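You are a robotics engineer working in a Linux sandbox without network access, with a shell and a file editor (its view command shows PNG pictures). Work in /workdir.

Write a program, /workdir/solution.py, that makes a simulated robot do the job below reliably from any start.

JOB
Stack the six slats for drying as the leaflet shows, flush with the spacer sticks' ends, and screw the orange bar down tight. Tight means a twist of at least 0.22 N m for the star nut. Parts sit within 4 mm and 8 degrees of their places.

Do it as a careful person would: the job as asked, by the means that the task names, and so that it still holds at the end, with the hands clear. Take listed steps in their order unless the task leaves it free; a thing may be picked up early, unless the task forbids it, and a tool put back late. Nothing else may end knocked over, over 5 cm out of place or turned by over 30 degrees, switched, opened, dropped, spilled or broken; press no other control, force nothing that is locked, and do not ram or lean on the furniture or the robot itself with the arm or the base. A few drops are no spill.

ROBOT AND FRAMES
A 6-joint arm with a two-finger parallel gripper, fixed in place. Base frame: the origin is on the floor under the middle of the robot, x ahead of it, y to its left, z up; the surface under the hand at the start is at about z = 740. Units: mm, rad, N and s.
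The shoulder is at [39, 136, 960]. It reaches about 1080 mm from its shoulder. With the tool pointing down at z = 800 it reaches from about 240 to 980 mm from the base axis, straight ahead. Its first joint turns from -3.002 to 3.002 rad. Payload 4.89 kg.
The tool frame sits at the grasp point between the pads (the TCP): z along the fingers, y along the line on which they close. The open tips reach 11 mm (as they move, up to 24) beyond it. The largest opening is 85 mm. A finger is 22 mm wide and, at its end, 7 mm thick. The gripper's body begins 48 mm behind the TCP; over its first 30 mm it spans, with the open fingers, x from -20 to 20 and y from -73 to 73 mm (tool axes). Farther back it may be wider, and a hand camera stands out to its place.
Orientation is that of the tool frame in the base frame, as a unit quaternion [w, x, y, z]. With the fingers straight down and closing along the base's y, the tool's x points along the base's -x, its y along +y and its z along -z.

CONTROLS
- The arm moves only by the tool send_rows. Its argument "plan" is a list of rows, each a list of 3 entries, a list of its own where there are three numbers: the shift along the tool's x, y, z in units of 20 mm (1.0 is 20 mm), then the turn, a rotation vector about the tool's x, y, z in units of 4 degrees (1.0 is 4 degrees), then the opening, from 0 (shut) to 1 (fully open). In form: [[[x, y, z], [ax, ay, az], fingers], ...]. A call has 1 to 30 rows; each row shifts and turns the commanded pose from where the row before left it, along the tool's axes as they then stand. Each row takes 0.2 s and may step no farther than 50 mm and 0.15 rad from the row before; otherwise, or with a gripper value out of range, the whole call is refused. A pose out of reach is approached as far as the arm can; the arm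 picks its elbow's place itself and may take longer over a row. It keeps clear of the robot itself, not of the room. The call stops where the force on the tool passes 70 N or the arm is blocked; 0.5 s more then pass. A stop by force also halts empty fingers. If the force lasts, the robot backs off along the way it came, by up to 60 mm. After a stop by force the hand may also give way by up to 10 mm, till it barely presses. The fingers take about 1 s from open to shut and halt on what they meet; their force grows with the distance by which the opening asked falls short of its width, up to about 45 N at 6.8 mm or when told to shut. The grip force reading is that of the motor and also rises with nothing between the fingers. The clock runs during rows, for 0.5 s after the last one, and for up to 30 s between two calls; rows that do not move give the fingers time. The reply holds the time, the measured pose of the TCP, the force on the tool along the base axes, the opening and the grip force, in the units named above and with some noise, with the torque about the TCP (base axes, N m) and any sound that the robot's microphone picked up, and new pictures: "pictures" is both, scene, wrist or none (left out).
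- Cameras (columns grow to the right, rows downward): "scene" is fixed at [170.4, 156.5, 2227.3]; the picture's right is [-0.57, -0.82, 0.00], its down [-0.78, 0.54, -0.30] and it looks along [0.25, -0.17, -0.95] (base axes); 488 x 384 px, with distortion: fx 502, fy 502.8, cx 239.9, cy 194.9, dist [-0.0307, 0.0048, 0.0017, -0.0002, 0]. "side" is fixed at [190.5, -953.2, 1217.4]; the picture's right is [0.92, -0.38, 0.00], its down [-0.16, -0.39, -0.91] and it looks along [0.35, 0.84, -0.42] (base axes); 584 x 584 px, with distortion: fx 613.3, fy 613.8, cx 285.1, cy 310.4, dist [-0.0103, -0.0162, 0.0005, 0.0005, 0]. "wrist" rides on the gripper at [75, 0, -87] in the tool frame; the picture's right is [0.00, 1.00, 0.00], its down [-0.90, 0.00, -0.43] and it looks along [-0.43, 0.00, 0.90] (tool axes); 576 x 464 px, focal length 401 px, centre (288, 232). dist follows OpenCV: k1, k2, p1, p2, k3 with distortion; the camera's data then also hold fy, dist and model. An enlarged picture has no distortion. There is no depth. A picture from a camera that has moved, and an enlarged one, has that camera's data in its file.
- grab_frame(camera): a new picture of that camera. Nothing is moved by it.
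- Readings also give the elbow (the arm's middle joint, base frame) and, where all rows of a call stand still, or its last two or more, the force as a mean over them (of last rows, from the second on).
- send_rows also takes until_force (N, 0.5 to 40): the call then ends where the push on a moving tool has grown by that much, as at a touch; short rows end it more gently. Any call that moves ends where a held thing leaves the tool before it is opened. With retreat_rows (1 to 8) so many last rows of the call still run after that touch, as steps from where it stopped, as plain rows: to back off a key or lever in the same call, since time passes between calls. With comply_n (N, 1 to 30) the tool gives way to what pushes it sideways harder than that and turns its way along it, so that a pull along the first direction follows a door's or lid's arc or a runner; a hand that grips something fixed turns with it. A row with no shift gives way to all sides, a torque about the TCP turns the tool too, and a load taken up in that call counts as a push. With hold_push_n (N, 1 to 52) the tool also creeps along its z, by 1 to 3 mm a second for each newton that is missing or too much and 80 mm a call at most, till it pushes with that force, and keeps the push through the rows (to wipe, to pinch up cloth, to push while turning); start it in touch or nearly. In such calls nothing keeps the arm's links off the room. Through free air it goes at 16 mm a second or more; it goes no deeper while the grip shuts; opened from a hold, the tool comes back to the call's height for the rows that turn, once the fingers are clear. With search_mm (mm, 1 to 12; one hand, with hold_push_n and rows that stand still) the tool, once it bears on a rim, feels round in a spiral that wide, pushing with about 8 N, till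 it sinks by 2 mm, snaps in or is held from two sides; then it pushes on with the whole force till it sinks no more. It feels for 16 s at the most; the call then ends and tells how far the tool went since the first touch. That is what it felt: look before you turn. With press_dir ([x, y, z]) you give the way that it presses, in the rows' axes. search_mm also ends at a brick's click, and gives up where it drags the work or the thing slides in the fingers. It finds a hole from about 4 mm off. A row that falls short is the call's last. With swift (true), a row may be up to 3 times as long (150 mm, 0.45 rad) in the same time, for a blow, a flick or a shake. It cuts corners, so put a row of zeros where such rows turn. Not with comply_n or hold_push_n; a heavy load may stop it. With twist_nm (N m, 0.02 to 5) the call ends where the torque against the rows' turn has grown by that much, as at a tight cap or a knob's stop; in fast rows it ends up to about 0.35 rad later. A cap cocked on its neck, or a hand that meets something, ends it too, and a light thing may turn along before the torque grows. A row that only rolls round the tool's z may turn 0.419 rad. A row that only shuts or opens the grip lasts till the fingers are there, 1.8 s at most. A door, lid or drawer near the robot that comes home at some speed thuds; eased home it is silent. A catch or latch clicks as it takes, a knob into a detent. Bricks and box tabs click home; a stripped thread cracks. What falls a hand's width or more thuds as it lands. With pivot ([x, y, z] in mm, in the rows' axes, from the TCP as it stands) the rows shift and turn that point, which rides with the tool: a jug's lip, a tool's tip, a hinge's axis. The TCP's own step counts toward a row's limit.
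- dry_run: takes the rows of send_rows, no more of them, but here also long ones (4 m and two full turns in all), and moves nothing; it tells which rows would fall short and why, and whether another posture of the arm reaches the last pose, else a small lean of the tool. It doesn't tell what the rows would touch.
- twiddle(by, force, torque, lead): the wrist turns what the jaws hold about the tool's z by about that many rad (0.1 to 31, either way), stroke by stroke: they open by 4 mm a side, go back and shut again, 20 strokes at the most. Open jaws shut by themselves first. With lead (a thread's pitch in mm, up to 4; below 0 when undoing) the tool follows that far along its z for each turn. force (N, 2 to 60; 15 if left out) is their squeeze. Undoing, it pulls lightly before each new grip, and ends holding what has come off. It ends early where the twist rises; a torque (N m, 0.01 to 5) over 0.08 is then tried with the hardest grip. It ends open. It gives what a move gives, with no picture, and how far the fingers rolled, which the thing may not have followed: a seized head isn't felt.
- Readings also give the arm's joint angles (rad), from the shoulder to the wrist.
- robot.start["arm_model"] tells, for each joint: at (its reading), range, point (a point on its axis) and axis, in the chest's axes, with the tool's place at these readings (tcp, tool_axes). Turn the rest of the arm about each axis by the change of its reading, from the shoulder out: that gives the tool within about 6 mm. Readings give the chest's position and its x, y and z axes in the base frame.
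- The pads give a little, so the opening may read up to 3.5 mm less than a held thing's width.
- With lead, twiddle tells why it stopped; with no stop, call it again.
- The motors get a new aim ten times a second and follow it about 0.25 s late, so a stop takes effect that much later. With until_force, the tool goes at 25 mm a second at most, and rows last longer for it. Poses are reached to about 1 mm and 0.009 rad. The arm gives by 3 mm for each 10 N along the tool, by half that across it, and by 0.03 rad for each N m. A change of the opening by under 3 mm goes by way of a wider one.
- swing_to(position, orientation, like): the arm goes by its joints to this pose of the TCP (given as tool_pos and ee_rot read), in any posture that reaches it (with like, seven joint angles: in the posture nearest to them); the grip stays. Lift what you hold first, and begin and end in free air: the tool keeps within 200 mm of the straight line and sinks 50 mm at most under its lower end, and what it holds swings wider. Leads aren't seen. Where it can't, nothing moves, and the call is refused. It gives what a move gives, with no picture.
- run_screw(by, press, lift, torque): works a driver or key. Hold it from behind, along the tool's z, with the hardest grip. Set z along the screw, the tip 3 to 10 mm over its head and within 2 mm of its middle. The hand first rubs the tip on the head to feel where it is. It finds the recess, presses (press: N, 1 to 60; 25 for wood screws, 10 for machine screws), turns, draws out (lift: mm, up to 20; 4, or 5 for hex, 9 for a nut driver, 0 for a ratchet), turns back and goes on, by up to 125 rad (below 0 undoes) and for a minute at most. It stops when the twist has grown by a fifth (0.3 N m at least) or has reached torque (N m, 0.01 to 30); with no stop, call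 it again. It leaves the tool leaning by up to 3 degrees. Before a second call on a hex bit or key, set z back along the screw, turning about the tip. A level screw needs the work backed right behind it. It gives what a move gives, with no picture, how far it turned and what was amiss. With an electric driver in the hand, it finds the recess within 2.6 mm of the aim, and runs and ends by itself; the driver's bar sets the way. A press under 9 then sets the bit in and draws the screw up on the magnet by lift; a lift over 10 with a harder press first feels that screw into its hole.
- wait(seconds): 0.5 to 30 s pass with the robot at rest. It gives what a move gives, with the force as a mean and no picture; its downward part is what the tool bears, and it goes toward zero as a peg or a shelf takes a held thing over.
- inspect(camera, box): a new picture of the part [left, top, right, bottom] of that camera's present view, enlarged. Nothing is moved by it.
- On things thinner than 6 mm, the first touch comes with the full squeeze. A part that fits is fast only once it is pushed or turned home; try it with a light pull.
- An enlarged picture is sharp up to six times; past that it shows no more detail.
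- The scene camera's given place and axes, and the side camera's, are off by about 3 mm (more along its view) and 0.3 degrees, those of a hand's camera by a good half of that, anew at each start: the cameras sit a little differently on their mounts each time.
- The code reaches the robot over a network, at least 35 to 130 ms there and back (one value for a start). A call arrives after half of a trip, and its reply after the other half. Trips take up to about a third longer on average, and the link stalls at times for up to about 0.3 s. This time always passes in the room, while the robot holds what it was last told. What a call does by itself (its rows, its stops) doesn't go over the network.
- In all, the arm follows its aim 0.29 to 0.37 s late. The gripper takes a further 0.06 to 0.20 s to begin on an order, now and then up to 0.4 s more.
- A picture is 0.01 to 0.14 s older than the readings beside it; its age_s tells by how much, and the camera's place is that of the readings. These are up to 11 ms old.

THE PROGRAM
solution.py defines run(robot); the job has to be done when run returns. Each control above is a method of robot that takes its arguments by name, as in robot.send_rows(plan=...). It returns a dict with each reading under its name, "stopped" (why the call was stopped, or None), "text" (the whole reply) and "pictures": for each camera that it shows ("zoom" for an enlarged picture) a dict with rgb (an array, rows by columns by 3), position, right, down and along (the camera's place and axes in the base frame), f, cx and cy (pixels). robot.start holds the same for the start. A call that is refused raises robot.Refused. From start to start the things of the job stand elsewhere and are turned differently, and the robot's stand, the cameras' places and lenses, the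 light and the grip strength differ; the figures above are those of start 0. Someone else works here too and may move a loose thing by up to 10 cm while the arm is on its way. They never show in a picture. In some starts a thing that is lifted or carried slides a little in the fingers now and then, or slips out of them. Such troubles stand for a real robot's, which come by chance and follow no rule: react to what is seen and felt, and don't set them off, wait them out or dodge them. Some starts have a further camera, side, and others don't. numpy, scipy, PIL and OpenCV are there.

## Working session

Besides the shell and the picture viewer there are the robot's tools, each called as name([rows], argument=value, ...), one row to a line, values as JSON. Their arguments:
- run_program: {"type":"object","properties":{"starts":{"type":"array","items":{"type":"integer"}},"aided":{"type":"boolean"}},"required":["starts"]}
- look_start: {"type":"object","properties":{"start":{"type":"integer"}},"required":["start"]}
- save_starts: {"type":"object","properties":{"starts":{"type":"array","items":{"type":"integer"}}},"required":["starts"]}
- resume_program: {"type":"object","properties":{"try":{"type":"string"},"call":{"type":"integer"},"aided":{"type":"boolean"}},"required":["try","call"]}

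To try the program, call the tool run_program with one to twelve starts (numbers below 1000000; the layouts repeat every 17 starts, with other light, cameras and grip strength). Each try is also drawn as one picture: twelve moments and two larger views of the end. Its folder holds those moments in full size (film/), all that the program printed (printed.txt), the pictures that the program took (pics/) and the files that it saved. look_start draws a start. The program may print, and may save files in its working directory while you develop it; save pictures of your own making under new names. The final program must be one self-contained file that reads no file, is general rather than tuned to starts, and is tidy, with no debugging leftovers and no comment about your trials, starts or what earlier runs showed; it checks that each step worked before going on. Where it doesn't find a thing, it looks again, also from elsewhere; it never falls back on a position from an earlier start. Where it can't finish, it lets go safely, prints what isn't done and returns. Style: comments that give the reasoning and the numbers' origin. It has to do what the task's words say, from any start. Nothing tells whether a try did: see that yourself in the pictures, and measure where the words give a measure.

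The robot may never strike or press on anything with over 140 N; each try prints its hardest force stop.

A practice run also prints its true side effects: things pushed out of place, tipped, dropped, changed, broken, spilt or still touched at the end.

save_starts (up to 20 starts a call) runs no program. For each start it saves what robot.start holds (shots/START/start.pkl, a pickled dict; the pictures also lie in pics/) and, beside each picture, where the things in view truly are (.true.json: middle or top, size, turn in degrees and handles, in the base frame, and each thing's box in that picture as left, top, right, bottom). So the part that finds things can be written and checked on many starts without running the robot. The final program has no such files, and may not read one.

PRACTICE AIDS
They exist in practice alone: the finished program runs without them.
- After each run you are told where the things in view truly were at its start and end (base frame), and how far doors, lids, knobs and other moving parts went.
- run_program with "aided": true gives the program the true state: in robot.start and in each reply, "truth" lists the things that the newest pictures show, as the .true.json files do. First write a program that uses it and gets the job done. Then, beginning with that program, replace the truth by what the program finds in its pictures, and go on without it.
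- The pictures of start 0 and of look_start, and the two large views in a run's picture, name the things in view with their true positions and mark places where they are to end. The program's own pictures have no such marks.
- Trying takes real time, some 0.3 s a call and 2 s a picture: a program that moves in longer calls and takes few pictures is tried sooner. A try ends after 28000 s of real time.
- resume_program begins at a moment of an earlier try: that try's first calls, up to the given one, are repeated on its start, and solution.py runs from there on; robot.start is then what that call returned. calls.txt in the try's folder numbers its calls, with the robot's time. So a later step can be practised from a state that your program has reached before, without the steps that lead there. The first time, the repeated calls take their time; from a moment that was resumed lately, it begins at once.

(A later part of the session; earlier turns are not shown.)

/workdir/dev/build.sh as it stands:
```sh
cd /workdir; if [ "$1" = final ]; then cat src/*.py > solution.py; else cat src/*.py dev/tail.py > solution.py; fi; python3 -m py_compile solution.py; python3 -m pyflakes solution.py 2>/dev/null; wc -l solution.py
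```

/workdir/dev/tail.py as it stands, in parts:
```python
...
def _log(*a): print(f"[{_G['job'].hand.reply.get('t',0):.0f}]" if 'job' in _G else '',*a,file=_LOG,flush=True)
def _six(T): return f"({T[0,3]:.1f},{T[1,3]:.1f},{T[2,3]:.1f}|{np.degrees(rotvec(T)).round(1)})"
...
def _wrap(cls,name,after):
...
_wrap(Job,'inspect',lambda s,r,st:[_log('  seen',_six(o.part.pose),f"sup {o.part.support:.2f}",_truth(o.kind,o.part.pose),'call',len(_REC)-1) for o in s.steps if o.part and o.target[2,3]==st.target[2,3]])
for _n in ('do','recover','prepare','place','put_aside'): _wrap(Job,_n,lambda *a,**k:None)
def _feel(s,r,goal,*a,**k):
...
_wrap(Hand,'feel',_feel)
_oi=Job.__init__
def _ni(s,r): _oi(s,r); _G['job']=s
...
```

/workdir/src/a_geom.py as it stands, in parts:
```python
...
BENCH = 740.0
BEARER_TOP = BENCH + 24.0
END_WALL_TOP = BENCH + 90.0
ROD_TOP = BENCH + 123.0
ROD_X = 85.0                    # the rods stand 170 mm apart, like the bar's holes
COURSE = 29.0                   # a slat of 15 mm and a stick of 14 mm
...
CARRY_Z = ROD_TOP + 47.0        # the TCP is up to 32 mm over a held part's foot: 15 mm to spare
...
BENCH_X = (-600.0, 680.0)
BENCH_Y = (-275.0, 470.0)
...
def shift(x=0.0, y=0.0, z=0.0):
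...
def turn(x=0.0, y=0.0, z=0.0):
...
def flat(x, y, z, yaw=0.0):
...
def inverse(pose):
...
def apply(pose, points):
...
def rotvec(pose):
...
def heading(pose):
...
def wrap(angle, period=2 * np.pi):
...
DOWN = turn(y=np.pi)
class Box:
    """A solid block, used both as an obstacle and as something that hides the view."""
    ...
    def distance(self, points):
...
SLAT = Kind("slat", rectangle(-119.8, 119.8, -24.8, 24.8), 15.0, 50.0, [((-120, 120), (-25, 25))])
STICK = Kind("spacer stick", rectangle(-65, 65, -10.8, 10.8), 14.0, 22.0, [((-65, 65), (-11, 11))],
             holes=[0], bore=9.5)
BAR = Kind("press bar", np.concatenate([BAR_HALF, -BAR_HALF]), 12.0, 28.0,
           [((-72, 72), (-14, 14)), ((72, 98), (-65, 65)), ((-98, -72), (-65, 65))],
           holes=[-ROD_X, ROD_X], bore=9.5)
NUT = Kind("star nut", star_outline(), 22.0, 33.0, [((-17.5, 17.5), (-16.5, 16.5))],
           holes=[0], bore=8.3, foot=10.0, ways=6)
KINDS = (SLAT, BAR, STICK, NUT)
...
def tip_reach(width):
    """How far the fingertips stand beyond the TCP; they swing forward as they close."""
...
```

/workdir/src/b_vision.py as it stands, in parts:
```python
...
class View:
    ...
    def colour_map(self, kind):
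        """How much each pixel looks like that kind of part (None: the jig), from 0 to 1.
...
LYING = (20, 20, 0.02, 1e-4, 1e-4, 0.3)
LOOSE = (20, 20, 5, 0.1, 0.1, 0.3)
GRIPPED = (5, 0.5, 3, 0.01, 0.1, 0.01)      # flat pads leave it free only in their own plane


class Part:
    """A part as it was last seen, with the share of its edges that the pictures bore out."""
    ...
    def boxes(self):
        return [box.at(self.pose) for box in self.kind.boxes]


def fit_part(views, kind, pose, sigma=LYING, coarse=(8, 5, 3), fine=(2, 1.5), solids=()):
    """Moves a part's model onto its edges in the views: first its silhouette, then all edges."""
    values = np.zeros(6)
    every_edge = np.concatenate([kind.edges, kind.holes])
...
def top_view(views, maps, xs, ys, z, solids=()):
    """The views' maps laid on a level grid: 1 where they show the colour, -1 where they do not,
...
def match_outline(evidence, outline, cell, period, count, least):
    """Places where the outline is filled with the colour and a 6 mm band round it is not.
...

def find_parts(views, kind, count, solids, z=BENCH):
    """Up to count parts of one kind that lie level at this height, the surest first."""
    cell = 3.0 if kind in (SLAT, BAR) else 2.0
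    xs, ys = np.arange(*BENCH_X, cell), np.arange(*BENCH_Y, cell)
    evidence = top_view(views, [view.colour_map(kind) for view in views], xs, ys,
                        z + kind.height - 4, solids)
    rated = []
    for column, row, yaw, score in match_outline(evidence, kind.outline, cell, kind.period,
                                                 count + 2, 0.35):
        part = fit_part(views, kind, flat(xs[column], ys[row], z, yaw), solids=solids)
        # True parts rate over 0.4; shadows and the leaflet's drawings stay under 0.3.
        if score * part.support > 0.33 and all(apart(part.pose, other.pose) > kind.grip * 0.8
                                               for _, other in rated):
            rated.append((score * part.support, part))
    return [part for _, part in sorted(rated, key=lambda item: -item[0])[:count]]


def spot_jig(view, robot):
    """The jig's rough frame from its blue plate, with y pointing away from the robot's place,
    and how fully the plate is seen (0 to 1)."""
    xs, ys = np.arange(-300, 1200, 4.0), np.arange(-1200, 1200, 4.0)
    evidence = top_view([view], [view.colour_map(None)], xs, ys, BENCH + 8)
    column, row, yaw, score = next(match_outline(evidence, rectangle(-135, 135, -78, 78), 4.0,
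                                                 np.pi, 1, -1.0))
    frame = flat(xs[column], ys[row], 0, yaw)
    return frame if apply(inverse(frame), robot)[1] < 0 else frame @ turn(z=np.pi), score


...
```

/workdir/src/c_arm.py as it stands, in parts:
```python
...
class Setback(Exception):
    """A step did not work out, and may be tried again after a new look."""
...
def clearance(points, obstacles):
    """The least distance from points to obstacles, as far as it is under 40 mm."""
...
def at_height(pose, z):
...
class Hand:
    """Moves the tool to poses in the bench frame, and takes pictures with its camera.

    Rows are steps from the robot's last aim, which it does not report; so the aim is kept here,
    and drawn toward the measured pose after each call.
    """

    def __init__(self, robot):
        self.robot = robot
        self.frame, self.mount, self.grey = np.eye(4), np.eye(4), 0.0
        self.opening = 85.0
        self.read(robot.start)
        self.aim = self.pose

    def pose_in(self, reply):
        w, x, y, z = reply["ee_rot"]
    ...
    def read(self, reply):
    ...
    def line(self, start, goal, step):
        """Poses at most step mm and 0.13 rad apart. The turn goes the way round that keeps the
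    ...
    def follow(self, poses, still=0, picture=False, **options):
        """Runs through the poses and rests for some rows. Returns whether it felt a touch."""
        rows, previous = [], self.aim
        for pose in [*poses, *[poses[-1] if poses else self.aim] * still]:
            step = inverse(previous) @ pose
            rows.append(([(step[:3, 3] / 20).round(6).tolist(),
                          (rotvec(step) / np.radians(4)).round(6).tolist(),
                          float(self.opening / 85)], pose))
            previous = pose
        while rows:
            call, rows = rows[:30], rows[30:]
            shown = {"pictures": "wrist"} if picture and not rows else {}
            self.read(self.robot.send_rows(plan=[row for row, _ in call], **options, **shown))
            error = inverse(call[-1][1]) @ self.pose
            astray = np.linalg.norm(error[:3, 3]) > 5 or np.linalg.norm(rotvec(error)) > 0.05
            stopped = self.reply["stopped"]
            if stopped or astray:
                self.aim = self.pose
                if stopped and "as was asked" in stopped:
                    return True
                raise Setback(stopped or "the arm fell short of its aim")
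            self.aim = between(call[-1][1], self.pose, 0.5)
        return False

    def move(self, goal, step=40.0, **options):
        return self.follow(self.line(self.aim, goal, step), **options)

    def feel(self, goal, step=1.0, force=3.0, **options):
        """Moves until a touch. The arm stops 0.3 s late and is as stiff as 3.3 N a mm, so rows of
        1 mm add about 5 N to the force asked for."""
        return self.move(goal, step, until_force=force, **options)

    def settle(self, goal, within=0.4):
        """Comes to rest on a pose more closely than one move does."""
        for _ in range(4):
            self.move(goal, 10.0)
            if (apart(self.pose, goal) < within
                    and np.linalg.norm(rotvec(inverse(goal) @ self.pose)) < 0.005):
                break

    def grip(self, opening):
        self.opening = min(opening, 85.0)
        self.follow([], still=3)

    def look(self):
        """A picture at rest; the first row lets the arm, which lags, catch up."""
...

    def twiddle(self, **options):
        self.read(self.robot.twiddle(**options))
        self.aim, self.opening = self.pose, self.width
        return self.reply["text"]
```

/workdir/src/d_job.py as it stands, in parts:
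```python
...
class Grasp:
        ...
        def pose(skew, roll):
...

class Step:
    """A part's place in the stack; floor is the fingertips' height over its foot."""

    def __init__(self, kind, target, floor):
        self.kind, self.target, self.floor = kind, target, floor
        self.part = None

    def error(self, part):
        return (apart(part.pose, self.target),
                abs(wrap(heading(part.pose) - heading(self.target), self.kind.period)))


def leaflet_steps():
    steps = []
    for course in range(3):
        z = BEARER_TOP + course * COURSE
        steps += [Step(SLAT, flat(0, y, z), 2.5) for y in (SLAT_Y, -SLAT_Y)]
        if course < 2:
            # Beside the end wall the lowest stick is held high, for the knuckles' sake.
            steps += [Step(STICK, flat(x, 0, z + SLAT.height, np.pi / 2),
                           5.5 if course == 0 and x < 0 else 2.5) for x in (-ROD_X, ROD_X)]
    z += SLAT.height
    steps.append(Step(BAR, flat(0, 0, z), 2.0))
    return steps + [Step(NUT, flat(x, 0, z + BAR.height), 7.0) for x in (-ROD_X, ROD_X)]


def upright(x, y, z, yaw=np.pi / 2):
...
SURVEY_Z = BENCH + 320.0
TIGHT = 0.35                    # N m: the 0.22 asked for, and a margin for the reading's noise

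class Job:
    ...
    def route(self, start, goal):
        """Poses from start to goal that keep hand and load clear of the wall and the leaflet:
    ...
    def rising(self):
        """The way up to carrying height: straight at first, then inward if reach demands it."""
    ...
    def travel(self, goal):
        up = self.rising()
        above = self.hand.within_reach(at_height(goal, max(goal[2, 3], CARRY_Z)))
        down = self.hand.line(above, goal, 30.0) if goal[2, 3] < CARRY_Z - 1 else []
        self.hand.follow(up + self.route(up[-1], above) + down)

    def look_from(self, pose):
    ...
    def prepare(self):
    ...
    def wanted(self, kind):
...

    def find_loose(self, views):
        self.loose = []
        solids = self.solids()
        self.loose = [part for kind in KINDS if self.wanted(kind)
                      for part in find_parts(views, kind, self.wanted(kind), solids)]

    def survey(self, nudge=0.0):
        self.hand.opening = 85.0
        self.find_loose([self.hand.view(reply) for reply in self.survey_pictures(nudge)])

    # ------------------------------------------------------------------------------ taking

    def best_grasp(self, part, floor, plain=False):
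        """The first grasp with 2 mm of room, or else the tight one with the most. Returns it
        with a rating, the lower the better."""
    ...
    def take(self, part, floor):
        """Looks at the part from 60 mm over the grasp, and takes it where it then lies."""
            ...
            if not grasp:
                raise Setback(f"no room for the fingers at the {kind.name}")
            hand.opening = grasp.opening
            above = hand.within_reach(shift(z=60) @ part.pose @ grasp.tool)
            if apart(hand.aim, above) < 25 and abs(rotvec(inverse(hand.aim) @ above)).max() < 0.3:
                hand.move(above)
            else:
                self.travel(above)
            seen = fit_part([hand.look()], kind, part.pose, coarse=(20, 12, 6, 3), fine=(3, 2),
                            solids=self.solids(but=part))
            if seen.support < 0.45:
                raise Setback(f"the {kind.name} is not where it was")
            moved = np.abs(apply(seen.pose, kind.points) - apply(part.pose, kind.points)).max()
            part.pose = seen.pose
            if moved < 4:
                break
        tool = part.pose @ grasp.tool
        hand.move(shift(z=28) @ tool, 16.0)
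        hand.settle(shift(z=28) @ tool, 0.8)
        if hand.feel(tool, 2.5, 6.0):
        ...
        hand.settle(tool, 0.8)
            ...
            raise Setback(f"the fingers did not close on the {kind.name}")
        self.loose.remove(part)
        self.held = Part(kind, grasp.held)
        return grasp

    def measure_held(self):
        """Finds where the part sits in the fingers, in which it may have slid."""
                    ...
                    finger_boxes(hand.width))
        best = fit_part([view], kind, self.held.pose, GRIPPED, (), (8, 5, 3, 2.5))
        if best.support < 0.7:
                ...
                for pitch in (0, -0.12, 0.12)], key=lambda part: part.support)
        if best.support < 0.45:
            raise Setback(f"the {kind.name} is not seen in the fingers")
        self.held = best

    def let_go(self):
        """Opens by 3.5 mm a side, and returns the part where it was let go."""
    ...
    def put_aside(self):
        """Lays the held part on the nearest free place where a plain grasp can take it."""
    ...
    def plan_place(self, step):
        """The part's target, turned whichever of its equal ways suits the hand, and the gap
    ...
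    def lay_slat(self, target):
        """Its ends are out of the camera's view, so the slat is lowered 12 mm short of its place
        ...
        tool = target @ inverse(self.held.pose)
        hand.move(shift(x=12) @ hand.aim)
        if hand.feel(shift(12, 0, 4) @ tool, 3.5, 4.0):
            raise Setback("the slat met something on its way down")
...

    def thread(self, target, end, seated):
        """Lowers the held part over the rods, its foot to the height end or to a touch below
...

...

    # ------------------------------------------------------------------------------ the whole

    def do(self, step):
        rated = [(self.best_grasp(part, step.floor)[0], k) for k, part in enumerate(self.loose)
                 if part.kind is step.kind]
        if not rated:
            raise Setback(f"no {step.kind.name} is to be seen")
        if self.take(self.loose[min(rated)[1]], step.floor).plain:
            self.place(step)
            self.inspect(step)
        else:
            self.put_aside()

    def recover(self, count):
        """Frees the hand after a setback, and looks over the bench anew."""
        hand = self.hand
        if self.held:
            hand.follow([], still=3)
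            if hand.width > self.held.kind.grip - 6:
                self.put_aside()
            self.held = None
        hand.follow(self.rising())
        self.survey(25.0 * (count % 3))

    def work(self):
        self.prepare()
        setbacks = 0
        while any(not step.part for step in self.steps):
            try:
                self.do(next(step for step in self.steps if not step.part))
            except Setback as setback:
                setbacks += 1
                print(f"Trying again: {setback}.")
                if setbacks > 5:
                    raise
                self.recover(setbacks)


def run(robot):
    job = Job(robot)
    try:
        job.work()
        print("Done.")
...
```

View /workdir/dev/a.png

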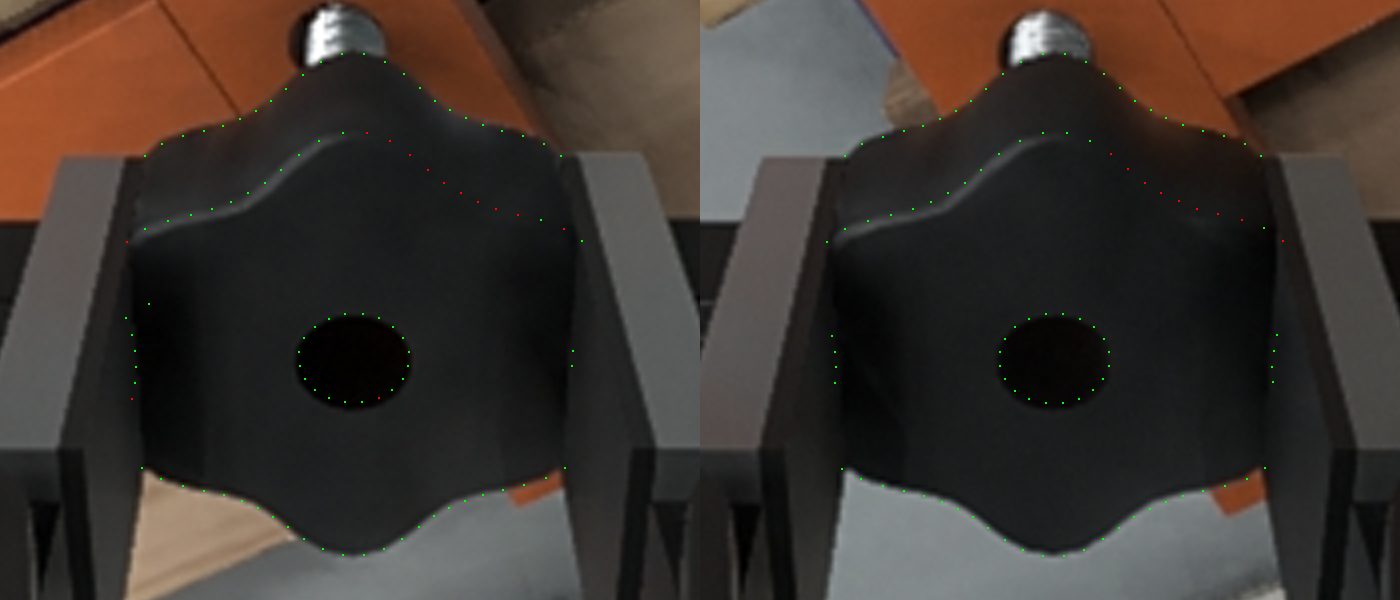

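```bash
cd /workdir
python3 - <<'E'
p='/workdir/src/c_arm.py'; s=open(p).read()
s=s.replace('''    Rows are steps from the robot's last aim, which it does not report; so the aim is kept here,
    and drawn toward the measured pose after each call.
''','''    Rows are steps from the robot's last aim, which it does not report; so the aim is kept here.
    The trim is what must be added to a pose, in the place being worked at, to really get there.
''')
s=s.replace("        self.aim = self.pose\n\n    def pose_in","        self.aim, self.trim = self.pose, np.zeros(3)\n\n    def pose_in")
i=s.index('        while rows:'); j=s.index('    def feel')
s=s[:i]+'''        while rows:
            call, rows = rows[:30], rows[30:]
            shown = {"pictures": "wrist"} if picture and not rows else {}
            self.read(self.robot.send_rows(plan=[row for row, _ in call], **options, **shown))
            start, self.aim, stopped = self.aim, call[-1][1], self.reply["stopped"]
            way = self.aim[:3, 3] - start[:3, 3]
            if stopped and "as was asked" in stopped:
                # After a touch the aim stays on the rows' line, level with the tool.
                share = (self.pose[:3, 3] + self.trim - start[:3, 3]) @ way / (way @ way + 1e-9)
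                self.aim = shift(*(share * way)) @ start
                return True
            error = inverse(self.aim) @ self.pose
            if (stopped or np.linalg.norm(error[:3, 3]) > 7 + 0.02 * np.linalg.norm(way)
                    or np.linalg.norm(rotvec(error)) > 0.06):
                self.aim = self.pose
                raise Setback(stopped or "the arm fell short of its aim")
        return False

    def move(self, goal, step=40.0, **options):
        return self.follow(self.line(self.aim, shift(*self.trim) @ goal, step), **options)

'''+s[j:]
i=s.index('    def settle'); j=s.index('    def grip')
s=s[:i]+'''    def settle(self, goal, within=0.4, point=(0, 0, 0)):
        """Brings a point of the tool to its place more closely than one move does. The joints
        overshoot when they reverse, so only half of the error is taken out at a time."""
        for _ in range(4):
            self.move(goal, 10.0)
            error = apply(goal, point) - apply(self.pose, point)
            if np.linalg.norm(error[:2]) < within and abs(error[2]) < 2 * within:
                break
            self.trim = np.clip(self.trim + 0.55 * error, -5, 5)

'''+s[j:]
s=s.replace('''    def twiddle(self, **options):
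        self.read(self.robot.twiddle(**options))
        self.aim, self.opening = self.pose, self.width
''','''    def feel_for_hole(self):
        """Lets the robot feel round in a spiral till the held part sinks, and push it home."""
        self.read(self.robot.send_rows(plan=[[[0, 0, 0], [0, 0, 0], 0.0]] * 3, hold_push_n=8,
                                       search_mm=4))
        self.aim, self.trim = self.pose, np.zeros(3)

    def twiddle(self, **options):
        self.read(self.robot.twiddle(**options))
        self.aim, self.trim, self.opening = self.pose, np.zeros(3), self.width
''')
open(p,'w').write(s)

p='/workdir/src/a_geom.py'; s=open(p).read()
s=s.replace("ROD_TOP = BENCH + 123.0\n","SHANK_TOP = BENCH + 100.0        # where a rod's thread ends on its thicker shank\nROD_TOP = BENCH + 123.0\n")
open(p,'w').write(s)

p='/workdir/src/b_vision.py'; s=open(p).read()
s=s.replace('''GRIPPED = (5, 0.5, 3, 0.01, 0.1, 0.01)      # flat pads leave it free only in their own plane
''','''THREADED = (0.05, 0.05, 0.02, 1e-4, 1e-4, 0.3)
GRIPPED = (5, 0.5, 0.1, 0.002, 0.002, 0.01)
SLID = (5, 0.5, 3, 0.01, 0.1, 0.01)         # flat pads leave it free only in their own plane
''')
i=s.index('def find_parts'); j=s.index('def spot_jig')
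s=s[:i]+'''def find_parts(views, kind, count, solids, z=BENCH, sigma=LYING, known=()):
    """Up to count parts of one kind, other than the known ones, that lie at about this height."""
    cell = 3.0 if kind in (SLAT, BAR) else 2.0
    xs, ys = np.arange(*BENCH_X, cell), np.arange(*BENCH_Y, cell)
    evidence = top_view(views, [view.colour_map(kind) for view in views], xs, ys,
                        z + kind.height - 4, solids)
    rated = []
    for column, row, yaw, score in match_outline(evidence, kind.outline, cell, kind.period,
                                                 count + len(known) + 2, 0.35):
        part = fit_part(views, kind, flat(xs[column], ys[row], z, yaw), sigma, solids=solids)
        rated.append((score * part.support, part))
    parts = []
    # True parts rate over 0.4; shadows and the leaflet's drawings stay under 0.3.
    for rating, part in sorted(rated, key=lambda item: -item[0]):
        if rating > 0.33 and not any(part.is_at(other) for other in [*known, *parts]):
            parts.append(part)
    return parts[:count]


'''+s[j:]
s=s.replace('''        return [box.at(self.pose) for box in self.kind.boxes]
''','''        return [box.at(self.pose) for box in self.kind.boxes]

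    def is_at(self, other):
        return min(box.distance(apply(self.pose, [0, 0, self.kind.height / 2]))
                   for box in other.boxes()) < 2
''')
open(p,'w').write(s)

p='/workdir/src/d_job.py'; s=open(p).read()
s=s.replace('''        self.hand.follow(up + self.route(up[-1], above) + down)
''','''        self.hand.trim = np.zeros(3)
        self.hand.follow(up + self.route(up[-1], above) + down)
''')
i=s.index('    def find_loose'); j=s.index('    def survey(')
s=s[:i]+'''    def find_loose(self, views):
        """Finds the parts still wanted: flat on the bench, or else fallen on something."""
        self.loose = []
        solids = self.solids()
        stack = [step.part for step in self.steps if step.part]
        top = next(step for step in self.steps if not step.part).target[2, 3]
        for z, sigma in ((BENCH, LYING), (BENCH + 10, LOOSE), (top, LOOSE), (top + 15, LOOSE)):
            for kind in KINDS:
                missing = self.wanted(kind) - sum(part.kind is kind for part in self.loose)
                known = [part for part in self.loose + stack if part.kind is kind]
                if missing:
                    self.loose += find_parts(views, kind, missing, solids, z, sigma, known)

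'''+s[j:]
s=s.replace('''            seen = fit_part([hand.look()], kind, part.pose, coarse=(20, 12, 6, 3), fine=(3, 2),
                            solids=self.solids(but=part))
''','''            view, solids = hand.look(), self.solids(but=part)
            seen = fit_part([view], kind, part.pose, LYING, (20, 12, 6, 3), (3, 2), solids)
            if seen.support < 0.7 and part.pose[2, 3] > BENCH + 1:
                seen = max([seen, fit_part([view], kind, part.pose, LOOSE, (), (8, 5, 3, 2), solids)],
                           key=lambda fit: fit.support)
''')
s=s.replace('''        self.loose.remove(part)
        self.held = Part(kind, grasp.held)
''','''        self.loose.remove(part)
        self.held = Part(kind, shift(z=(inverse(hand.pose) @ tool)[2, 3]) @ grasp.held)
''')
i=s.index('        best = fit_part([view], kind, self.held.pose, GRIPPED'); j=s.index('        if best.support < 0.45:\n            raise Setback(f"the {kind.name} is not seen in')
s=s[:i]+'''        best = fit_part([view], kind, self.held.pose, GRIPPED, (), (8, 5, 3, 2))
        if best.support < 0.85:
            slid = max((fit_part([view], kind, self.held.pose @ shift(x, 0, z) @ turn(y=pitch), SLID,
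                                 (), (10, 5, 3, 2))
                        for x in ((0,) if kind is SLAT else (0, -4, 4, -8, 8)) for z in (0, -4)
                        for pitch in (0, -0.12, 0.12)), key=lambda part: part.support)
            # The freer fit always does a little better; only a clear gain shows a slide.
            if slid.support > best.support + 0.12:
                best = slid
'''+s[j:]
s=s.replace('''        hand.move(shift(x=12) @ hand.aim)
''','''        hand.move(shift(12, 0, hand.aim[2, 3] - tool[2, 3]) @ tool)
''')
i=s.index('    def thread('); j=s.index('    # ------------------------------------------------------------------------------ the whole')
s=s[:i]+'''    def thread(self, target, gap):
        """Lowers the held stick or bar over the rods, till it rests or hangs gap mm over its seat.

        The holes have 0.75 mm of play, about the arm's own error. So the hand yields to a rod's
        sideways push, and where the part catches, on a rod's top or its shank, the hand circles
        with a light press till it drops.
        """
        hand = self.hand
        seat = target[2, 3]
        end = seat + gap if gap else seat - 4

        def tool(z):
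            return at_height(target, z) @ inverse(self.held.pose)

        foot, last_touch, stalls = ROD_TOP + 3, np.inf, 0
        hand.settle(tool(foot), point=self.held.pose[:3, 3])
        hand.follow([], still=4)
        free = hand.force
        while foot > end:
            ledge = max(z for z in (ROD_TOP, SHANK_TOP, end + 4, -np.inf) if z < foot + 2.9)
            near = foot < ledge + 3.1
            goal = max(end, ledge - 4 if near else max(foot - 15, ledge + 3))
            touched = hand.feel(tool(goal), 0.7 if near else 1.5, 3.0 if near else 5.0, still=3)
            foot = (hand.pose @ self.held.pose)[2, 3] if touched else goal
            if touched and foot < seat + gap + 1.6:
                return
            push = (hand.force - free) * [1, 1, 0]
            if np.linalg.norm(push) > (1.8 if touched else 1.0):
                # The arm gives by 0.15 mm for each N; a little more frees the hole's wall.
                hand.trim = hand.trim + np.clip(0.22 * push, -1, 1)
                hand.move(tool(foot))
            if touched:
                stalls, last_touch = stalls + 1 if foot > last_touch - 1.5 else 1, foot
                if stalls > 3 and foot < seat + gap + 6:
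                    return      # it rests, having slid down in the fingers
                if stalls > 6:
                    raise Setback(f"the {self.held.kind.name} does not go down the rod")
                radius = min(0.7 + 0.5 * stalls, 3.5 if foot > ROD_TOP - 3 else 2.2)
                shares = np.arange(1, 25) / 24
                hand.follow([shift(*hand.trim) @ turn(z=0.0) @ shift(
                    *(radius * np.sin(np.pi * share) * np.array([np.cos(angle), np.sin(angle)])))
                    @ tool(foot - min(1.4, 8 * share))
                    for share, angle in zip(shares, 6 * np.pi * shares + stalls)])
                hand.move(tool(foot - 0.7))

    def start_nut(self, target):
        """Sets the nut on the rod, whose plain tip goes 7 mm into it before the thread begins."""
        hand = self.hand
        for _ in range(3):
            tool = at_height(target, ROD_TOP) @ inverse(self.held.pose)
            hand.settle(shift(z=4) @ tool, point=self.held.pose[:3, 3])
            hand.feel(shift(z=-10) @ tool, 0.8)
            hand.feel_for_hole()
            if (hand.pose @ self.held.pose)[2, 3] < ROD_TOP - 4.5:
                return
            hand.move(shift(z=20) @ tool)
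            self.measure_held()
        raise Setback("the star nut does not go on the rod")

    def turn_nut(self, x, foot, yaw):
        """Centres the open fingers on a nut and turns it till it is tight; the thread is M8."""
        hand = self.hand
        hand.settle(upright(x, 0, foot + NUT_FLOOR + tip_reach(NUT.grip), yaw))
        for _ in range(5):
            if "rose to the torque" in hand.twiddle(by=31, force=15, lead=1.25, torque=TIGHT):
                return
        raise Setback("the star nut does not come tight")

    def place(self, step):
        hand = self.hand
        target, _ = self.plan_place(step)
        self.travel(at_height(target @ inverse(self.held.pose), CARRY_Z))
        self.measure_held()
        target, gap = self.plan_place(step)
        if step.kind is SLAT:
            self.lay_slat(target)
        elif step.kind is NUT:
            self.start_nut(target)
        else:
            self.thread(target, gap)
        part = self.let_go()
        if step.kind is NUT:
            self.turn_nut(target[0, 3], part.pose[2, 3], heading(hand.aim @ DOWN))
        step.part = Part(step.kind, target)

    # ------------------------------------------------------------------------------ checking

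    def inspect(self, step):
        """Looks along the course just worked on, from over its near end. A part that is not
        well within the 4 mm and 8 degrees allowed counts as loose again."""
        hand, kind = self.hand, step.kind
        hand.follow(self.rising())
        hand.opening = 85.0
        yaw = np.round(heading(hand.aim @ DOWN) / (np.pi / 2)) * np.pi / 2
        view = self.look_from(flat(0, 0, max(CARRY_Z, step.target[2, 3] + 140), yaw)
                              @ shift(70 - kind.outline[:, 0].max()) @ DOWN)
        lost = False
        for other in self.steps:
            if other.part and other.target[2, 3] == step.target[2, 3]:
                solids = self.solids(but=other.part)
                starts = [(0, 0, 0)] + list(itertools.product(*SEARCH_ON_STACK[kind]))
                seen = other.part
                seen.support = 0.0
                for x, y, yaw in starts:
                    fit = fit_part([view], kind, other.target @ flat(x, y, 0, yaw),
                                   LYING if kind is SLAT else THREADED, (), (6, 4, 2, 2), solids)
                    seen = fit if fit.support > seen.support + 0.05 else seen
                    if seen.support > 0.65:
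                        break
                other.part = seen
                off, turned = other.error(seen)
                if seen.support < 0.4:
                    other.part, lost = None, True
                elif off > 2.8 or turned > np.radians(4):
                    other.part = None
                    self.loose.append(seen)
        if lost:
            raise Setback(f"a {kind.name} is not in its place")

    def check_nut(self, step):
        """Tries a nut's twist again, since the other nut draws the bar down under it; then feels
        for its top with shut fingers, as a nut that jammed on the thread is tight too."""
        hand, x = self.hand, step.target[0, 3]
        top = step.target[2, 3] + NUT.height
        hand.follow(self.rising())
        hand.opening = 50.0
        self.travel(upright(x, 0, top + 45))
        view = hand.look()
        nut = max((fit_part([view], NUT, step.target @ turn(z=yaw), THREADED, (), (6, 4, 3, 2))
                   for yaw in np.arange(6) * NUT.period / 6), key=lambda part: part.support)
        yaw = np.pi / 2 + wrap(heading(nut.pose) - np.pi / 2, NUT.period)
        hand.move(upright(x, 0, top + 35, yaw))
        self.turn_nut(x, step.target[2, 3] + 1, yaw)
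        hand.move(at_height(hand.aim, top + 35), 14.0)
        hand.grip(0.0)
        hand.feel(at_height(hand.aim, top + tip_reach(0) - 5), 0.8)
        high = hand.pose[2, 3] - tip_reach(0) - top
        hand.move(at_height(hand.aim, top + 45))
        return high

'''+s[j:]
i=s.index('    def do(self, step)')
s=s[:i]+'''    def do(self, step):
        """One attempt at a step. What lies astray on the jig is dealt with first."""
        astray = [part for part in self.loose if part.pose[2, 3] > BEARER_TOP - 5
                  and clearance(apply(part.pose, part.kind.points), [STACK_SPACE]) < 0]
        parts = ([max(astray, key=lambda part: part.pose[2, 3])] if astray
                 else [part for part in self.loose if part.kind is step.kind])
        if not parts:
            raise Setback(f"no {step.kind.name} is to be seen")
        part = min(parts, key=lambda part: self.best_grasp(part, step.floor)[0])
        if self.take(part, step.floor).plain and part.kind is step.kind:
            self.place(step)
            if step.kind is not NUT:
                self.inspect(step)
        else:
            self.put_aside()

    def free_hand(self):
        """Lays down what the fingers still hold, and lifts the hand clear."""
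        hand = self.hand
        if self.held:
            hand.follow([], still=3)
            if hand.width > self.held.kind.grip - 6:
                self.put_aside()
            self.held = None
        hand.follow(self.rising())

    def work(self):
        self.prepare()
        setbacks, look_again = 0, False
        for _ in range(4 * len(self.steps)):
            step = next((step for step in self.steps if not step.part), None)
            if not step:
                break
            try:
                if look_again:
                    self.free_hand()
                    self.survey(25.0 * (setbacks % 3))
                    look_again = False
                self.do(step)
            except Setback as setback:
                setbacks, look_again = setbacks + 1, True
                print(f"Trying again: {setback}.")
                if setbacks > 5:
                    raise
        else:
            raise Setback("the parts do not stay in their places")
        for step in self.steps[-2:]:
            if self.check_nut(step) > 2.0:
                raise Setback("a star nut is tight, but not down on the bar")
        self.hand.opening = 85.0
        self.travel(upright(0, -100, SURVEY_Z))


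def run(robot):
    job = Job(robot)
    try:
        job.work()
        print("Done.")
    except (Setback, robot.Refused) as trouble:
        print(f"Not finished: {trouble}.")
'''
s=s.replace("flat(x, 0, z + BAR.height), 7.0)","flat(x, 0, z + BAR.height), NUT_FLOOR)")
s=s.replace('''class Step:
''','''NUT_FLOOR = 7.0                 # the nut's knob begins 8 mm over its foot


class Step:
''')
s=s.replace('''TIGHT = 0.35 ''','''STACK_SPACE = Box((-123, 123), (-67, 67), (BENCH, CARRY_Z))
# Shifts along and across a placed part, and turns, from which a look for it starts.
SEARCH_ON_STACK = {SLAT: ((0, 6, 12), (0, -5, 5, -10, 10), (0, -0.05, 0.05)),
                   STICK: ((0,), (0,), np.arange(-0.5, 0.51, 0.06)), BAR: ((0,), (0,), (0,))}
TIGHT = 0.35 ''')
s=s.replace(" @ turn(z=0.0)","")
open(p,'w').write(s)
p='/workdir/dev/tail.py'; s=open(p).read()
s=s.replace("('do','recover',","('do','free_hand',")
s=s.replace("_oi=Job.__init__","_wrap(Job,'check_nut',lambda s,r,*a:_log('NUT high',round(r,1)))\n_wrap(Hand,'feel_for_hole',lambda s,r:_log('    search',_six(s.pose@_G['job'].held.pose),s.reply['stopped']))\n_oi=Job.__init__")
open(p,'w').write(s)
E
sh dev/build.sh
cat > dev/sum.py <<'E'
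import sys,re,glob
for d in sorted(glob.glob(f'/workdir/runs/{sys.argv[1]}_start*'),key=lambda x:int(x.split('start')[-1])):
    L=open(d+'/log.txt').read().split('\n'); out=[]; cur=''
    for l in L:
        if 'TOOK' in l:
            m=re.search(r'TOOK (.*?) \(.*cost (\S+) plain (\w+)',l); out.append(' '+m[1].split()[-1][:2]+('' if m[2]=='-5' else f'c{m[2]}')+':')
        elif 'feel True' in l and out and not out[-1].startswith(' sl'): out[-1]+='t'+re.search(r'\((.*?)\|',l)[1].split(',')[2][:3]
        elif ' held ' in l and out and float(re.search(r'sup (\S+)',l)[1])<0.75: out[-1]+='H'+re.search(r'sup (\S+)',l)[1]
        elif ' seen ' in l and float(re.search(r'sup (\S+)',l)[1])<0.6: out[-1]+='S'+re.search(r'sup (\S+)',l)[1]
        elif 'SETBACK' in l or 'SOUND' in l: out.append('\n   '+l[:150]+'\n  ')
        elif 'twiddle' in l: out[-1]+=' r'+(re.search(r'rolled: (-?\d+)',l) or ['','?'])[1]+('!' if 'rose' in l else '')
        elif 'NUT high' in l or 'END' in l: out.append(' '+l)
    print(d.split('_')[-1],''.join(out))
E
```

```text
1396 solution.py
```

run_program(starts=[4,5,10,16,8,2], aided=true)

```text
start 4: the program ran to its end; ended at 748 s after 381 calls; force stops 0; side effects: kiln slat is still touched; picture: runs/012_start4/film.png
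truly, at the start (base frame, mm): fresh sawn slat middle [329.0, 513.0, 747.0], turned 46.0 degrees; fresh sawn slat middle [601.0, 181.0, 747.0], turned -127.0 degrees; spacer stick middle [413.0, 737.0, 747.0], turned -23.0 degrees; spacer stick middle [668.0, 481.0, 747.0], turned 114.0 degrees; fresh sawn slat middle [243.0, 555.0, 747.0], turned 47.0 degrees; fresh sawn slat middle [706.0, 152.0, 747.0], turned 48.0 degrees; spacer stick middle [474.0, 653.0, 747.0], turned 48.0 degrees; spacer stick middle [898.0, 327.0, 747.0], turned -2.0 degrees; fresh sawn slat middle [203.0, 620.0, 747.0], turned 44.0 degrees; fresh sawn slat middle [896.0, 71.0, 747.0], turned 25.0 degrees; press bar middle [418.0, 318.0, 746.0], turned -43.0 degrees; star nut middle [402.0, 493.0, 751.0], turned -148.0 degrees; star nut middle [671.0, 342.0, 751.0], turned -107.0 degrees
truly, at the end (base frame, mm): fresh sawn slat middle [528.0, 407.0, 800.0], turned -45.0 degrees; fresh sawn slat middle [527.0, 407.0, 771.0], turned 135.0 degrees; spacer stick middle [495.0, 496.0, 786.0], turned 45.0 degrees; spacer stick middle [615.0, 374.0, 815.0], turned 45.0 degrees; fresh sawn slat middle [198.0, 604.0, 747.0], turned 47.0 degrees; fresh sawn slat middle [584.0, 463.0, 800.0], turned -45.0 degrees; spacer stick middle [615.0, 376.0, 786.0], turned 45.0 degrees; spacer stick middle [495.0, 495.0, 815.0], turned -135.0 degrees; fresh sawn slat middle [176.0, 657.0, 747.0], turned 46.0 degrees; fresh sawn slat middle [583.0, 464.0, 771.0], turned -45.0 degrees; press bar middle [418.0, 318.0, 746.0], turned -43.0 degrees; star nut middle [402.0, 493.0, 751.0], turned -148.0 degrees; star nut middle [671.0, 342.0, 751.0], turned -107.0 degrees; workshop door lever middle [-130.0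, 467.0, 1021.0], turned to -0.0 degrees (shut 0.0, open 40.0)
truly, parts that move: workshop door lever turns from 0 (shut) to 40 (open) degrees: -0 at the start, -0 to -0 on the way, -0 at the end; brown mailer left inner wall turns from 90 (shut) to 0 (open) degrees: 0 at the start, 0 to 0 on the way, 0 at the end; brown mailer left wall top turns from 90 (shut) to 0 (open) degrees: 0 at the start, 0 to 0 on the way, 0 at the end; brown mailer left back ear turns from 90 (shut) to 0 (open) degrees: 0 at the start, 0 to 0 on the way, 0 at the end; brown mailer left front ear turns from 90 (shut) to 0 (open) degrees: -0 at the start, -0 to -0 on the way, -0 at the end
Trying again: the fingers met something at the slat.
Trying again: stopped in row 11: the held thing left the tool; the commanded pose is now the measured one.
Trying again: the arm fell short of its aim.
Trying again: stopped in row 3: the held thing left the tool; the commanded pose is now the measured one.
Trying again: stopped in row 1: the held thing left the tool; the commanded pose is now the measured one.
Trying again: stopped in row 1: the held thing left the tool; the commanded pose is now the measured one.
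Not finished: stopped in row 1: the held thing left the tool; the commanded pose is now the measured one.

start 5: the program ran to its end; ended at 996 s after 426 calls; force stops 0; side effects: kiln knob is still touched; picture: runs/012_start5/film.png
truly, at the start (base frame, mm): fresh sawn slat middle [373.0, 482.0, 747.0], turned 43.0 degrees; fresh sawn slat middle [683.0, 234.0, 747.0], turned 31.0 degrees; spacer stick middle [439.0, 659.0, 747.0], turned -34.0 degrees; spacer stick middle [992.0, 394.0, 747.0], turned 140.0 degrees; fresh sawn slat middle [285.0, 528.0, 747.0], turned -132.0 degrees; fresh sawn slat middle [721.0, 110.0, 747.0], turned 44.0 degrees; spacer stick middle [520.0, 784.0, 747.0], turned -93.0 degrees; spacer stick middle [925.0, 163.0, 747.0], turned -128.0 degrees; fresh sawn slat middle [248.0, 593.0, 747.0], turned 44.0 degrees; fresh sawn slat middle [816.0, -41.0, 747.0], turned 150.0 degrees; press bar middle [461.0, 290.0, 746.0], turned -46.0 degrees; star nut middle [180.0, 636.0, 751.0], turned -65.0 degrees; star nut middle [540.0, 104.0, 751.0], turned -47.0 degrees
truly, at the end (base frame, mm): fresh sawn slat middle [619.0, 428.0, 800.0], turned -45.0 degrees; fresh sawn slat middle [562.0, 371.0, 771.0], turned -45.0 degrees; spacer stick middle [531.0, 460.0, 786.0], turned 44.0 degrees; spacer stick middle [650.0, 339.0, 815.0], turned 45.0 degrees; fresh sawn slat middle [561.0, 371.0, 829.0], turned 135.0 degrees; fresh sawn slat middle [617.0, 428.0, 829.0], turned -45.0 degrees; spacer stick middle [651.0, 339.0, 786.0], turned -135.0 degrees; fresh sawn slat middle [562.0, 371.0, 800.0], turned -45.0 degrees; fresh sawn slat middle [619.0, 427.0, 771.0], turned 135.0 degrees; press bar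 middle [590.0, 399.0, 843.0], turned -45.0 degrees; star nut middle [249.0, 569.0, 787.0], turned -66.0 degrees; star nut middle [530.0, 460.0, 859.0], turned -87.0 degrees; workshop door lever middle [-94.0, 432.0, 1021.0], turned to -0.0 degrees (shut 0.0, open 40.0)
truly, parts that move: workshop door lever turns from 0 (shut) to 40 (open) degrees: -0 at the start, -0 to -0 on the way, -0 at the end; brown mailer left inner wall turns from 90 (shut) to 0 (open) degrees: 0 at the start, 0 to 0 on the way, 0 at the end; brown mailer left wall top turns from 90 (shut) to 0 (open) degrees: 0 at the start, 0 to 0 on the way, 0 at the end; brown mailer left outer wall turns from 90 (shut) to 0 (open) degrees: 0 at the start, 0 to 0 on the way, 0 at the end; brown mailer left lid wing turns from 90 (shut) to 0 (open) degrees: 0 at the start, 0 to 0 on the way, 0 at the end; brown mailer left front ear turns from 90 (shut) to 0 (open) degrees: -0 at the start, -0 to -0 on the way, -0 at the end
Trying again: the fingers did not close on the spacer stick.
Trying again: the star nut is not seen in the fingers.
Trying again: the star nut is not seen in the fingers.
Trying again: the star nut is not seen in the fingers.
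Trying again: the star nut is not seen in the fingers.
Trying again: the star nut is not seen in the fingers.
Not finished: the star nut is not seen in the fingers.

start 10: the program ran to its end; ended at 811 s after 387 calls; force stops 0; side effects: none; picture: runs/012_start10/film.png
truly, at the start (base frame, mm): fresh sawn slat middle [381.0, 623.0, 747.0], turned 47.0 degrees; fresh sawn slat middle [661.0, 311.0, 747.0], turned 42.0 degrees; spacer stick middle [443.0, 820.0, 747.0], turned -46.0 degrees; spacer stick middle [844.0, 446.0, 747.0], turned -52.0 degrees; fresh sawn slat middle [305.0, 668.0, 747.0], turned 39.0 degrees; fresh sawn slat middle [728.0, 235.0, 747.0], turned -132.0 degrees; spacer stick middle [519.0, 893.0, 747.0], turned -179.0 degrees; spacer stick middle [988.0, 335.0, 747.0], turned -121.0 degrees; fresh sawn slat middle [215.0, 757.0, 747.0], turned 40.0 degrees; fresh sawn slat middle [829.0, 111.0, 747.0], turned 95.0 degrees; press bar middle [470.0, 421.0, 746.0], turned -45.0 degrees; star nut middle [378.0, 514.0, 751.0], turned 41.0 degrees; star nut middle [611.0, 361.0, 751.0], turned 69.0 degrees; workshop door lever middle [-94.0, 573.0, 1021.0], turned to -0.0 degrees (shut 0.0, open 40.0); workshop door middle [-298.0, 369.0, 999.0], turned to 0.0 degrees (shut 0.0, open 100.0)
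truly, at the end (base frame, mm): fresh sawn slat middle [562.0, 512.0, 800.0], turned -45.0 degrees; fresh sawn slat middle [661.0, 311.0, 747.0], turned 42.0 degrees; spacer stick middle [530.0, 602.0, 786.0], turned 45.0 degrees; spacer stick middle [757.0, 573.0, 751.0], turned -31.0 degrees; fresh sawn slat middle [618.0, 570.0, 771.0], turned -45.0 degrees; fresh sawn slat middle [619.0, 569.0, 800.0], turned 135.0 degrees; spacer stick middle [530.0, 601.0, 815.0], turned -135.0 degrees; spacer stick middle [650.0, 480.0, 786.0], turned -135.0 degrees; fresh sawn slat middle [215.0, 757.0, 747.0], turned 40.0 degrees; fresh sawn slat middle [562.0, 512.0, 771.0], turned -45.0 degrees; press bar middle [470.0, 421.0, 746.0], turned -45.0 degrees; star nut middle [378.0, 514.0, 751.0], turned 41.0 degrees; star nut middle [611.0, 361.0, 751.0], turned 69.0 degrees; leaflet middle [846.0, 691.0, 873.0], turned -47.0 degrees
truly, parts that move: workshop door lever turns from 0 (shut) to 40 (open) degrees: -0 at the start, -0 to -0 on the way, -0 at the end; workshop door turns from 0 (shut) to 100 (open) degrees: 0 at the start, 0 to 0 on the way, 0 at the end; brown mailer left inner wall turns from 90 (shut) to 0 (open) degrees: 0 at the start, 0 to 0 on the way, 0 at the end; brown mailer left wall top turns from 90 (shut) to 0 (open) degrees: 0 at the start, 0 to 0 on the way, 0 at the end; brown mailer left outer wall turns from 90 (shut) to 0 (open) degrees: 0 at the start, 0 to 0 on the way, 0 at the end; brown mailer left front ear turns from 90 (shut) to 0 (open) degrees: -0 at the start, -0 to -0 on the way, -0 at the end; brown mailer left lid wing turns from 90 (shut) to 0 (open) degrees: 0 at the start, 0 to 0 on the way, 0 at the end; brown mailer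 left back ear turns from 90 (shut) to 0 (open) degrees: 0 at the start, 0 to 0 on the way, 0 at the end
Trying again: stopped in row 13: the held thing left the tool; the commanded pose is now the measured one.
Trying again: the spacer stick is not where it was.
Trying again: the spacer stick is not where it was.
Trying again: the spacer stick is not where it was.
Trying again: the spacer stick is not where it was.
Trying again: the spacer stick is not where it was.
Not finished: the spacer stick is not where it was.

start 16: the program ran to its end; ended at 1223 s after 450 calls; force stops 0; side effects: none; picture: runs/012_start16/film.png
truly, at the start (base frame, mm): fresh sawn slat middle [329.0, 583.0, 747.0], turned 46.0 degrees; fresh sawn slat middle [660.0, 301.0, 747.0], turned 50.0 degrees; spacer stick middle [541.0, 689.0, 747.0], turned -68.0 degrees; spacer stick middle [961.0, 403.0, 747.0], turned -72.0 degrees; fresh sawn slat middle [248.0, 623.0, 747.0], turned 44.0 degrees; fresh sawn slat middle [691.0, 221.0, 747.0], turned 46.0 degrees; spacer stick middle [462.0, 894.0, 747.0], turned 16.0 degrees; spacer stick middle [751.0, 490.0, 747.0], turned 109.0 degrees; fresh sawn slat middle [198.0, 698.0, 747.0], turned -137.0 degrees; fresh sawn slat middle [816.0, 67.0, 747.0], turned 172.0 degrees; press bar middle [467.0, 350.0, 746.0], turned -48.0 degrees; star nut middle [393.0, 483.0, 751.0], turned 145.0 degrees; star nut middle [869.0, 212.0, 751.0], turned 66.0 degrees; workshop door lever middle [-130.0, 538.0, 1021.0], turned to -0.0 degrees (shut 0.0, open 40.0)
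truly, at the end (base frame, mm): fresh sawn slat middle [582.0, 533.0, 829.0], turned -45.0 degrees; fresh sawn slat middle [584.0, 533.0, 771.0], turned -45.0 degrees; spacer stick middle [495.0, 565.0, 786.0], turned -135.0 degrees; spacer stick middle [615.0, 445.0, 814.0], turned -135.0 degrees; fresh sawn slat middle [526.0, 477.0, 771.0], turned -45.0 degrees; fresh sawn slat middle [526.0, 477.0, 829.0], turned -44.0 degrees; spacer stick middle [495.0, 565.0, 815.0], turned 45.0 degrees; spacer stick middle [615.0, 444.0, 786.0], turned 45.0 degrees; fresh sawn slat middle [526.0, 477.0, 800.0], turned 135.0 degrees; fresh sawn slat middle [583.0, 533.0, 800.0], turned 135.0 degrees; press bar middle [554.0, 506.0, 842.0], turned 135.0 degrees; star nut middle [615.0, 445.0, 859.0], turned 58.0 degrees; star nut middle [495.0, 566.0, 859.0], turned -30.0 degrees
truly, parts that move: workshop door lever turns from 0 (shut) to 40 (open) degrees: -0 at the start, -0 to -0 on the way, -0 at the end; brown mailer left inner wall turns from 90 (shut) to 0 (open) degrees: 0 at the start, 0 to 0 on the way, 0 at the end; brown mailer left wall top turns from 90 (shut) to 0 (open) degrees: 0 at the start, 0 to 0 on the way, 0 at the end; brown mailer left outer wall turns from 90 (shut) to 0 (open) degrees: 0 at the start, 0 to 0 on the way, 0 at the end; brown mailer left back ear turns from 90 (shut) to 0 (open) degrees: 0 at the start, 0 to 0 on the way, 0 at the end
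Done.

start 8: the program ran to its end; ended at 1127 s after 400 calls; force stops 0; side effects: none; picture: runs/012_start8/film.png
truly, at the start (base frame, mm): fresh sawn slat middle [329.0, 413.0, 747.0], turned 52.0 degrees; fresh sawn slat middle [645.0, 140.0, 747.0], turned 43.0 degrees; spacer stick middle [501.0, 564.0, 747.0], turned 43.0 degrees; spacer stick middle [906.0, 186.0, 747.0], turned -171.0 degrees; fresh sawn slat middle [306.0, 526.0, 747.0], turned 40.0 degrees; fresh sawn slat middle [691.0, 80.0, 747.0], turned 46.0 degrees; spacer stick middle [439.0, 739.0, 747.0], turned 26.0 degrees; spacer stick middle [913.0, 364.0, 747.0], turned -123.0 degrees; fresh sawn slat middle [228.0, 566.0, 747.0], turned 43.0 degrees; fresh sawn slat middle [821.0, -57.0, 747.0], turned 10.0 degrees; press bar middle [434.0, 254.0, 746.0], turned -54.0 degrees; star nut middle [213.0, 668.0, 751.0], turned -43.0 degrees; star nut middle [662.0, 419.0, 751.0], turned -38.0 degrees; workshop door lever middle [-130.0, 396.0, 1021.0], turned to -0.0 degrees (shut 0.0, open 40.0)
truly, at the end (base frame, mm): fresh sawn slat middle [583.0, 392.0, 800.0], turned -45.0 degrees; fresh sawn slat middle [527.0, 336.0, 829.0], turned -45.0 degrees; spacer stick middle [615.0, 304.0, 786.0], turned 45.0 degrees; spacer stick middle [495.0, 425.0, 786.0], turned -134.0 degrees; fresh sawn slat middle [583.0, 392.0, 771.0], turned -45.0 degrees; fresh sawn slat middle [527.0, 335.0, 800.0], turned -45.0 degrees; spacer stick middle [615.0, 304.0, 815.0], turned 45.0 degrees; spacer stick middle [496.0, 424.0, 814.0], turned 45.0 degrees; fresh sawn slat middle [526.0, 335.0, 771.0], turned -45.0 degrees; fresh sawn slat middle [583.0, 392.0, 829.0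], turned -45.0 degrees; press bar middle [554.0, 364.0, 842.0], turned 135.0 degrees; star nut middle [615.0, 304.0, 860.0], turned 84.0 degrees; star nut middle [495.0, 424.0, 859.0], turned 153.0 degrees; leaflet middle [727.0, 595.0, 873.0], turned -44.0 degrees
truly, parts that move: workshop door lever turns from 0 (shut) to 40 (open) degrees: -0 at the start, -0 to -0 on the way, -0 at the end; brown mailer left inner wall turns from 90 (shut) to 0 (open) degrees: 0 at the start, 0 to 0 on the way, 0 at the end; brown mailer left wall top turns from 90 (shut) to 0 (open) degrees: 0 at the start, 0 to 0 on the way, 0 at the end; brown mailer left lid wing turns from 90 (shut) to 0 (open) degrees: 0 at the start, 0 to 0 on the way, 0 at the end; brown mailer left back ear turns from 90 (shut) to 0 (open) degrees: 0 at the start, 0 to 0 on the way, 0 at the end; brown mailer left outer wall turns from 90 (shut) to 0 (open) degrees: 0 at the start, 0 to 0 on the way, 0 at the end
Done.

start 2: the program ran to its end; ended at 1187 s after 402 calls; force stops 0; side effects: none; picture: runs/012_start2/film.png
truly, at the start (base frame, mm): fresh sawn slat middle [757.0, -13.0, 747.0], turned -52.0 degrees; fresh sawn slat middle [459.0, -324.0, 747.0], turned -42.0 degrees; spacer stick middle [971.0, -134.0, 747.0], turned -146.0 degrees; spacer stick middle [608.0, -566.0, 747.0], turned -43.0 degrees; fresh sawn slat middle [815.0, 43.0, 747.0], turned -45.0 degrees; fresh sawn slat middle [418.0, -393.0, 747.0], turned -45.0 degrees; spacer stick middle [843.0, -265.0, 747.0], turned 29.0 degrees; spacer stick middle [626.0, -527.0, 747.0], turned 136.0 degrees; fresh sawn slat middle [865.0, 145.0, 747.0], turned 152.0 degrees; fresh sawn slat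 middle [390.0, -577.0, 747.0], turned -22.0 degrees; press bar middle [596.0, -101.0, 746.0], turned -127.0 degrees; star nut middle [735.0, -344.0, 751.0], turned 137.0 degrees; star nut middle [557.0, -318.0, 751.0], turned 77.0 degrees
truly, at the end (base frame, mm): fresh sawn slat middle [654.0, -208.0, 771.0], turned 45.0 degrees; fresh sawn slat middle [711.0, -265.0, 829.0], turned 45.0 degrees; spacer stick middle [743.0, -176.0, 786.0], turned -44.0 degrees; spacer stick middle [742.0, -177.0, 815.0], turned -45.0 degrees; fresh sawn slat middle [710.0, -265.0, 800.0], turned 45.0 degrees; fresh sawn slat middle [654.0, -209.0, 829.0], turned 45.0 degrees; spacer stick middle [622.0, -297.0, 786.0], turned -45.0 degrees; spacer stick middle [622.0, -297.0, 814.0], turned 135.0 degrees; fresh sawn slat middle [710.0, -265.0, 771.0], turned -135.0 degrees; fresh sawn slat middle [654.0, -209.0, 800.0], turned 45.0 degrees; press bar middle [682.0, -237.0, 842.0], turned 45.0 degrees; star nut middle [742.0, -177.0, 860.0], turned 126.0 degrees; star nut middle [622.0, -297.0, 859.0], turned 76.0 degrees
truly, parts that move: workshop door lever turns from 0 (shut) to 40 (open) degrees: -0 at the start, -0 to -0 on the way, -0 at the end; brown mailer left inner wall turns from 90 (shut) to 0 (open) degrees: 0 at the start, 0 to 0 on the way, 0 at the end; brown mailer left wall top turns from 90 (shut) to 0 (open) degrees: 0 at the start, 0 to 0 on the way, 0 at the end; brown mailer left back ear turns from 90 (shut) to 0 (open) degrees: 0 at the start, 0 to 0 on the way, 0 at the end
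Done.
```

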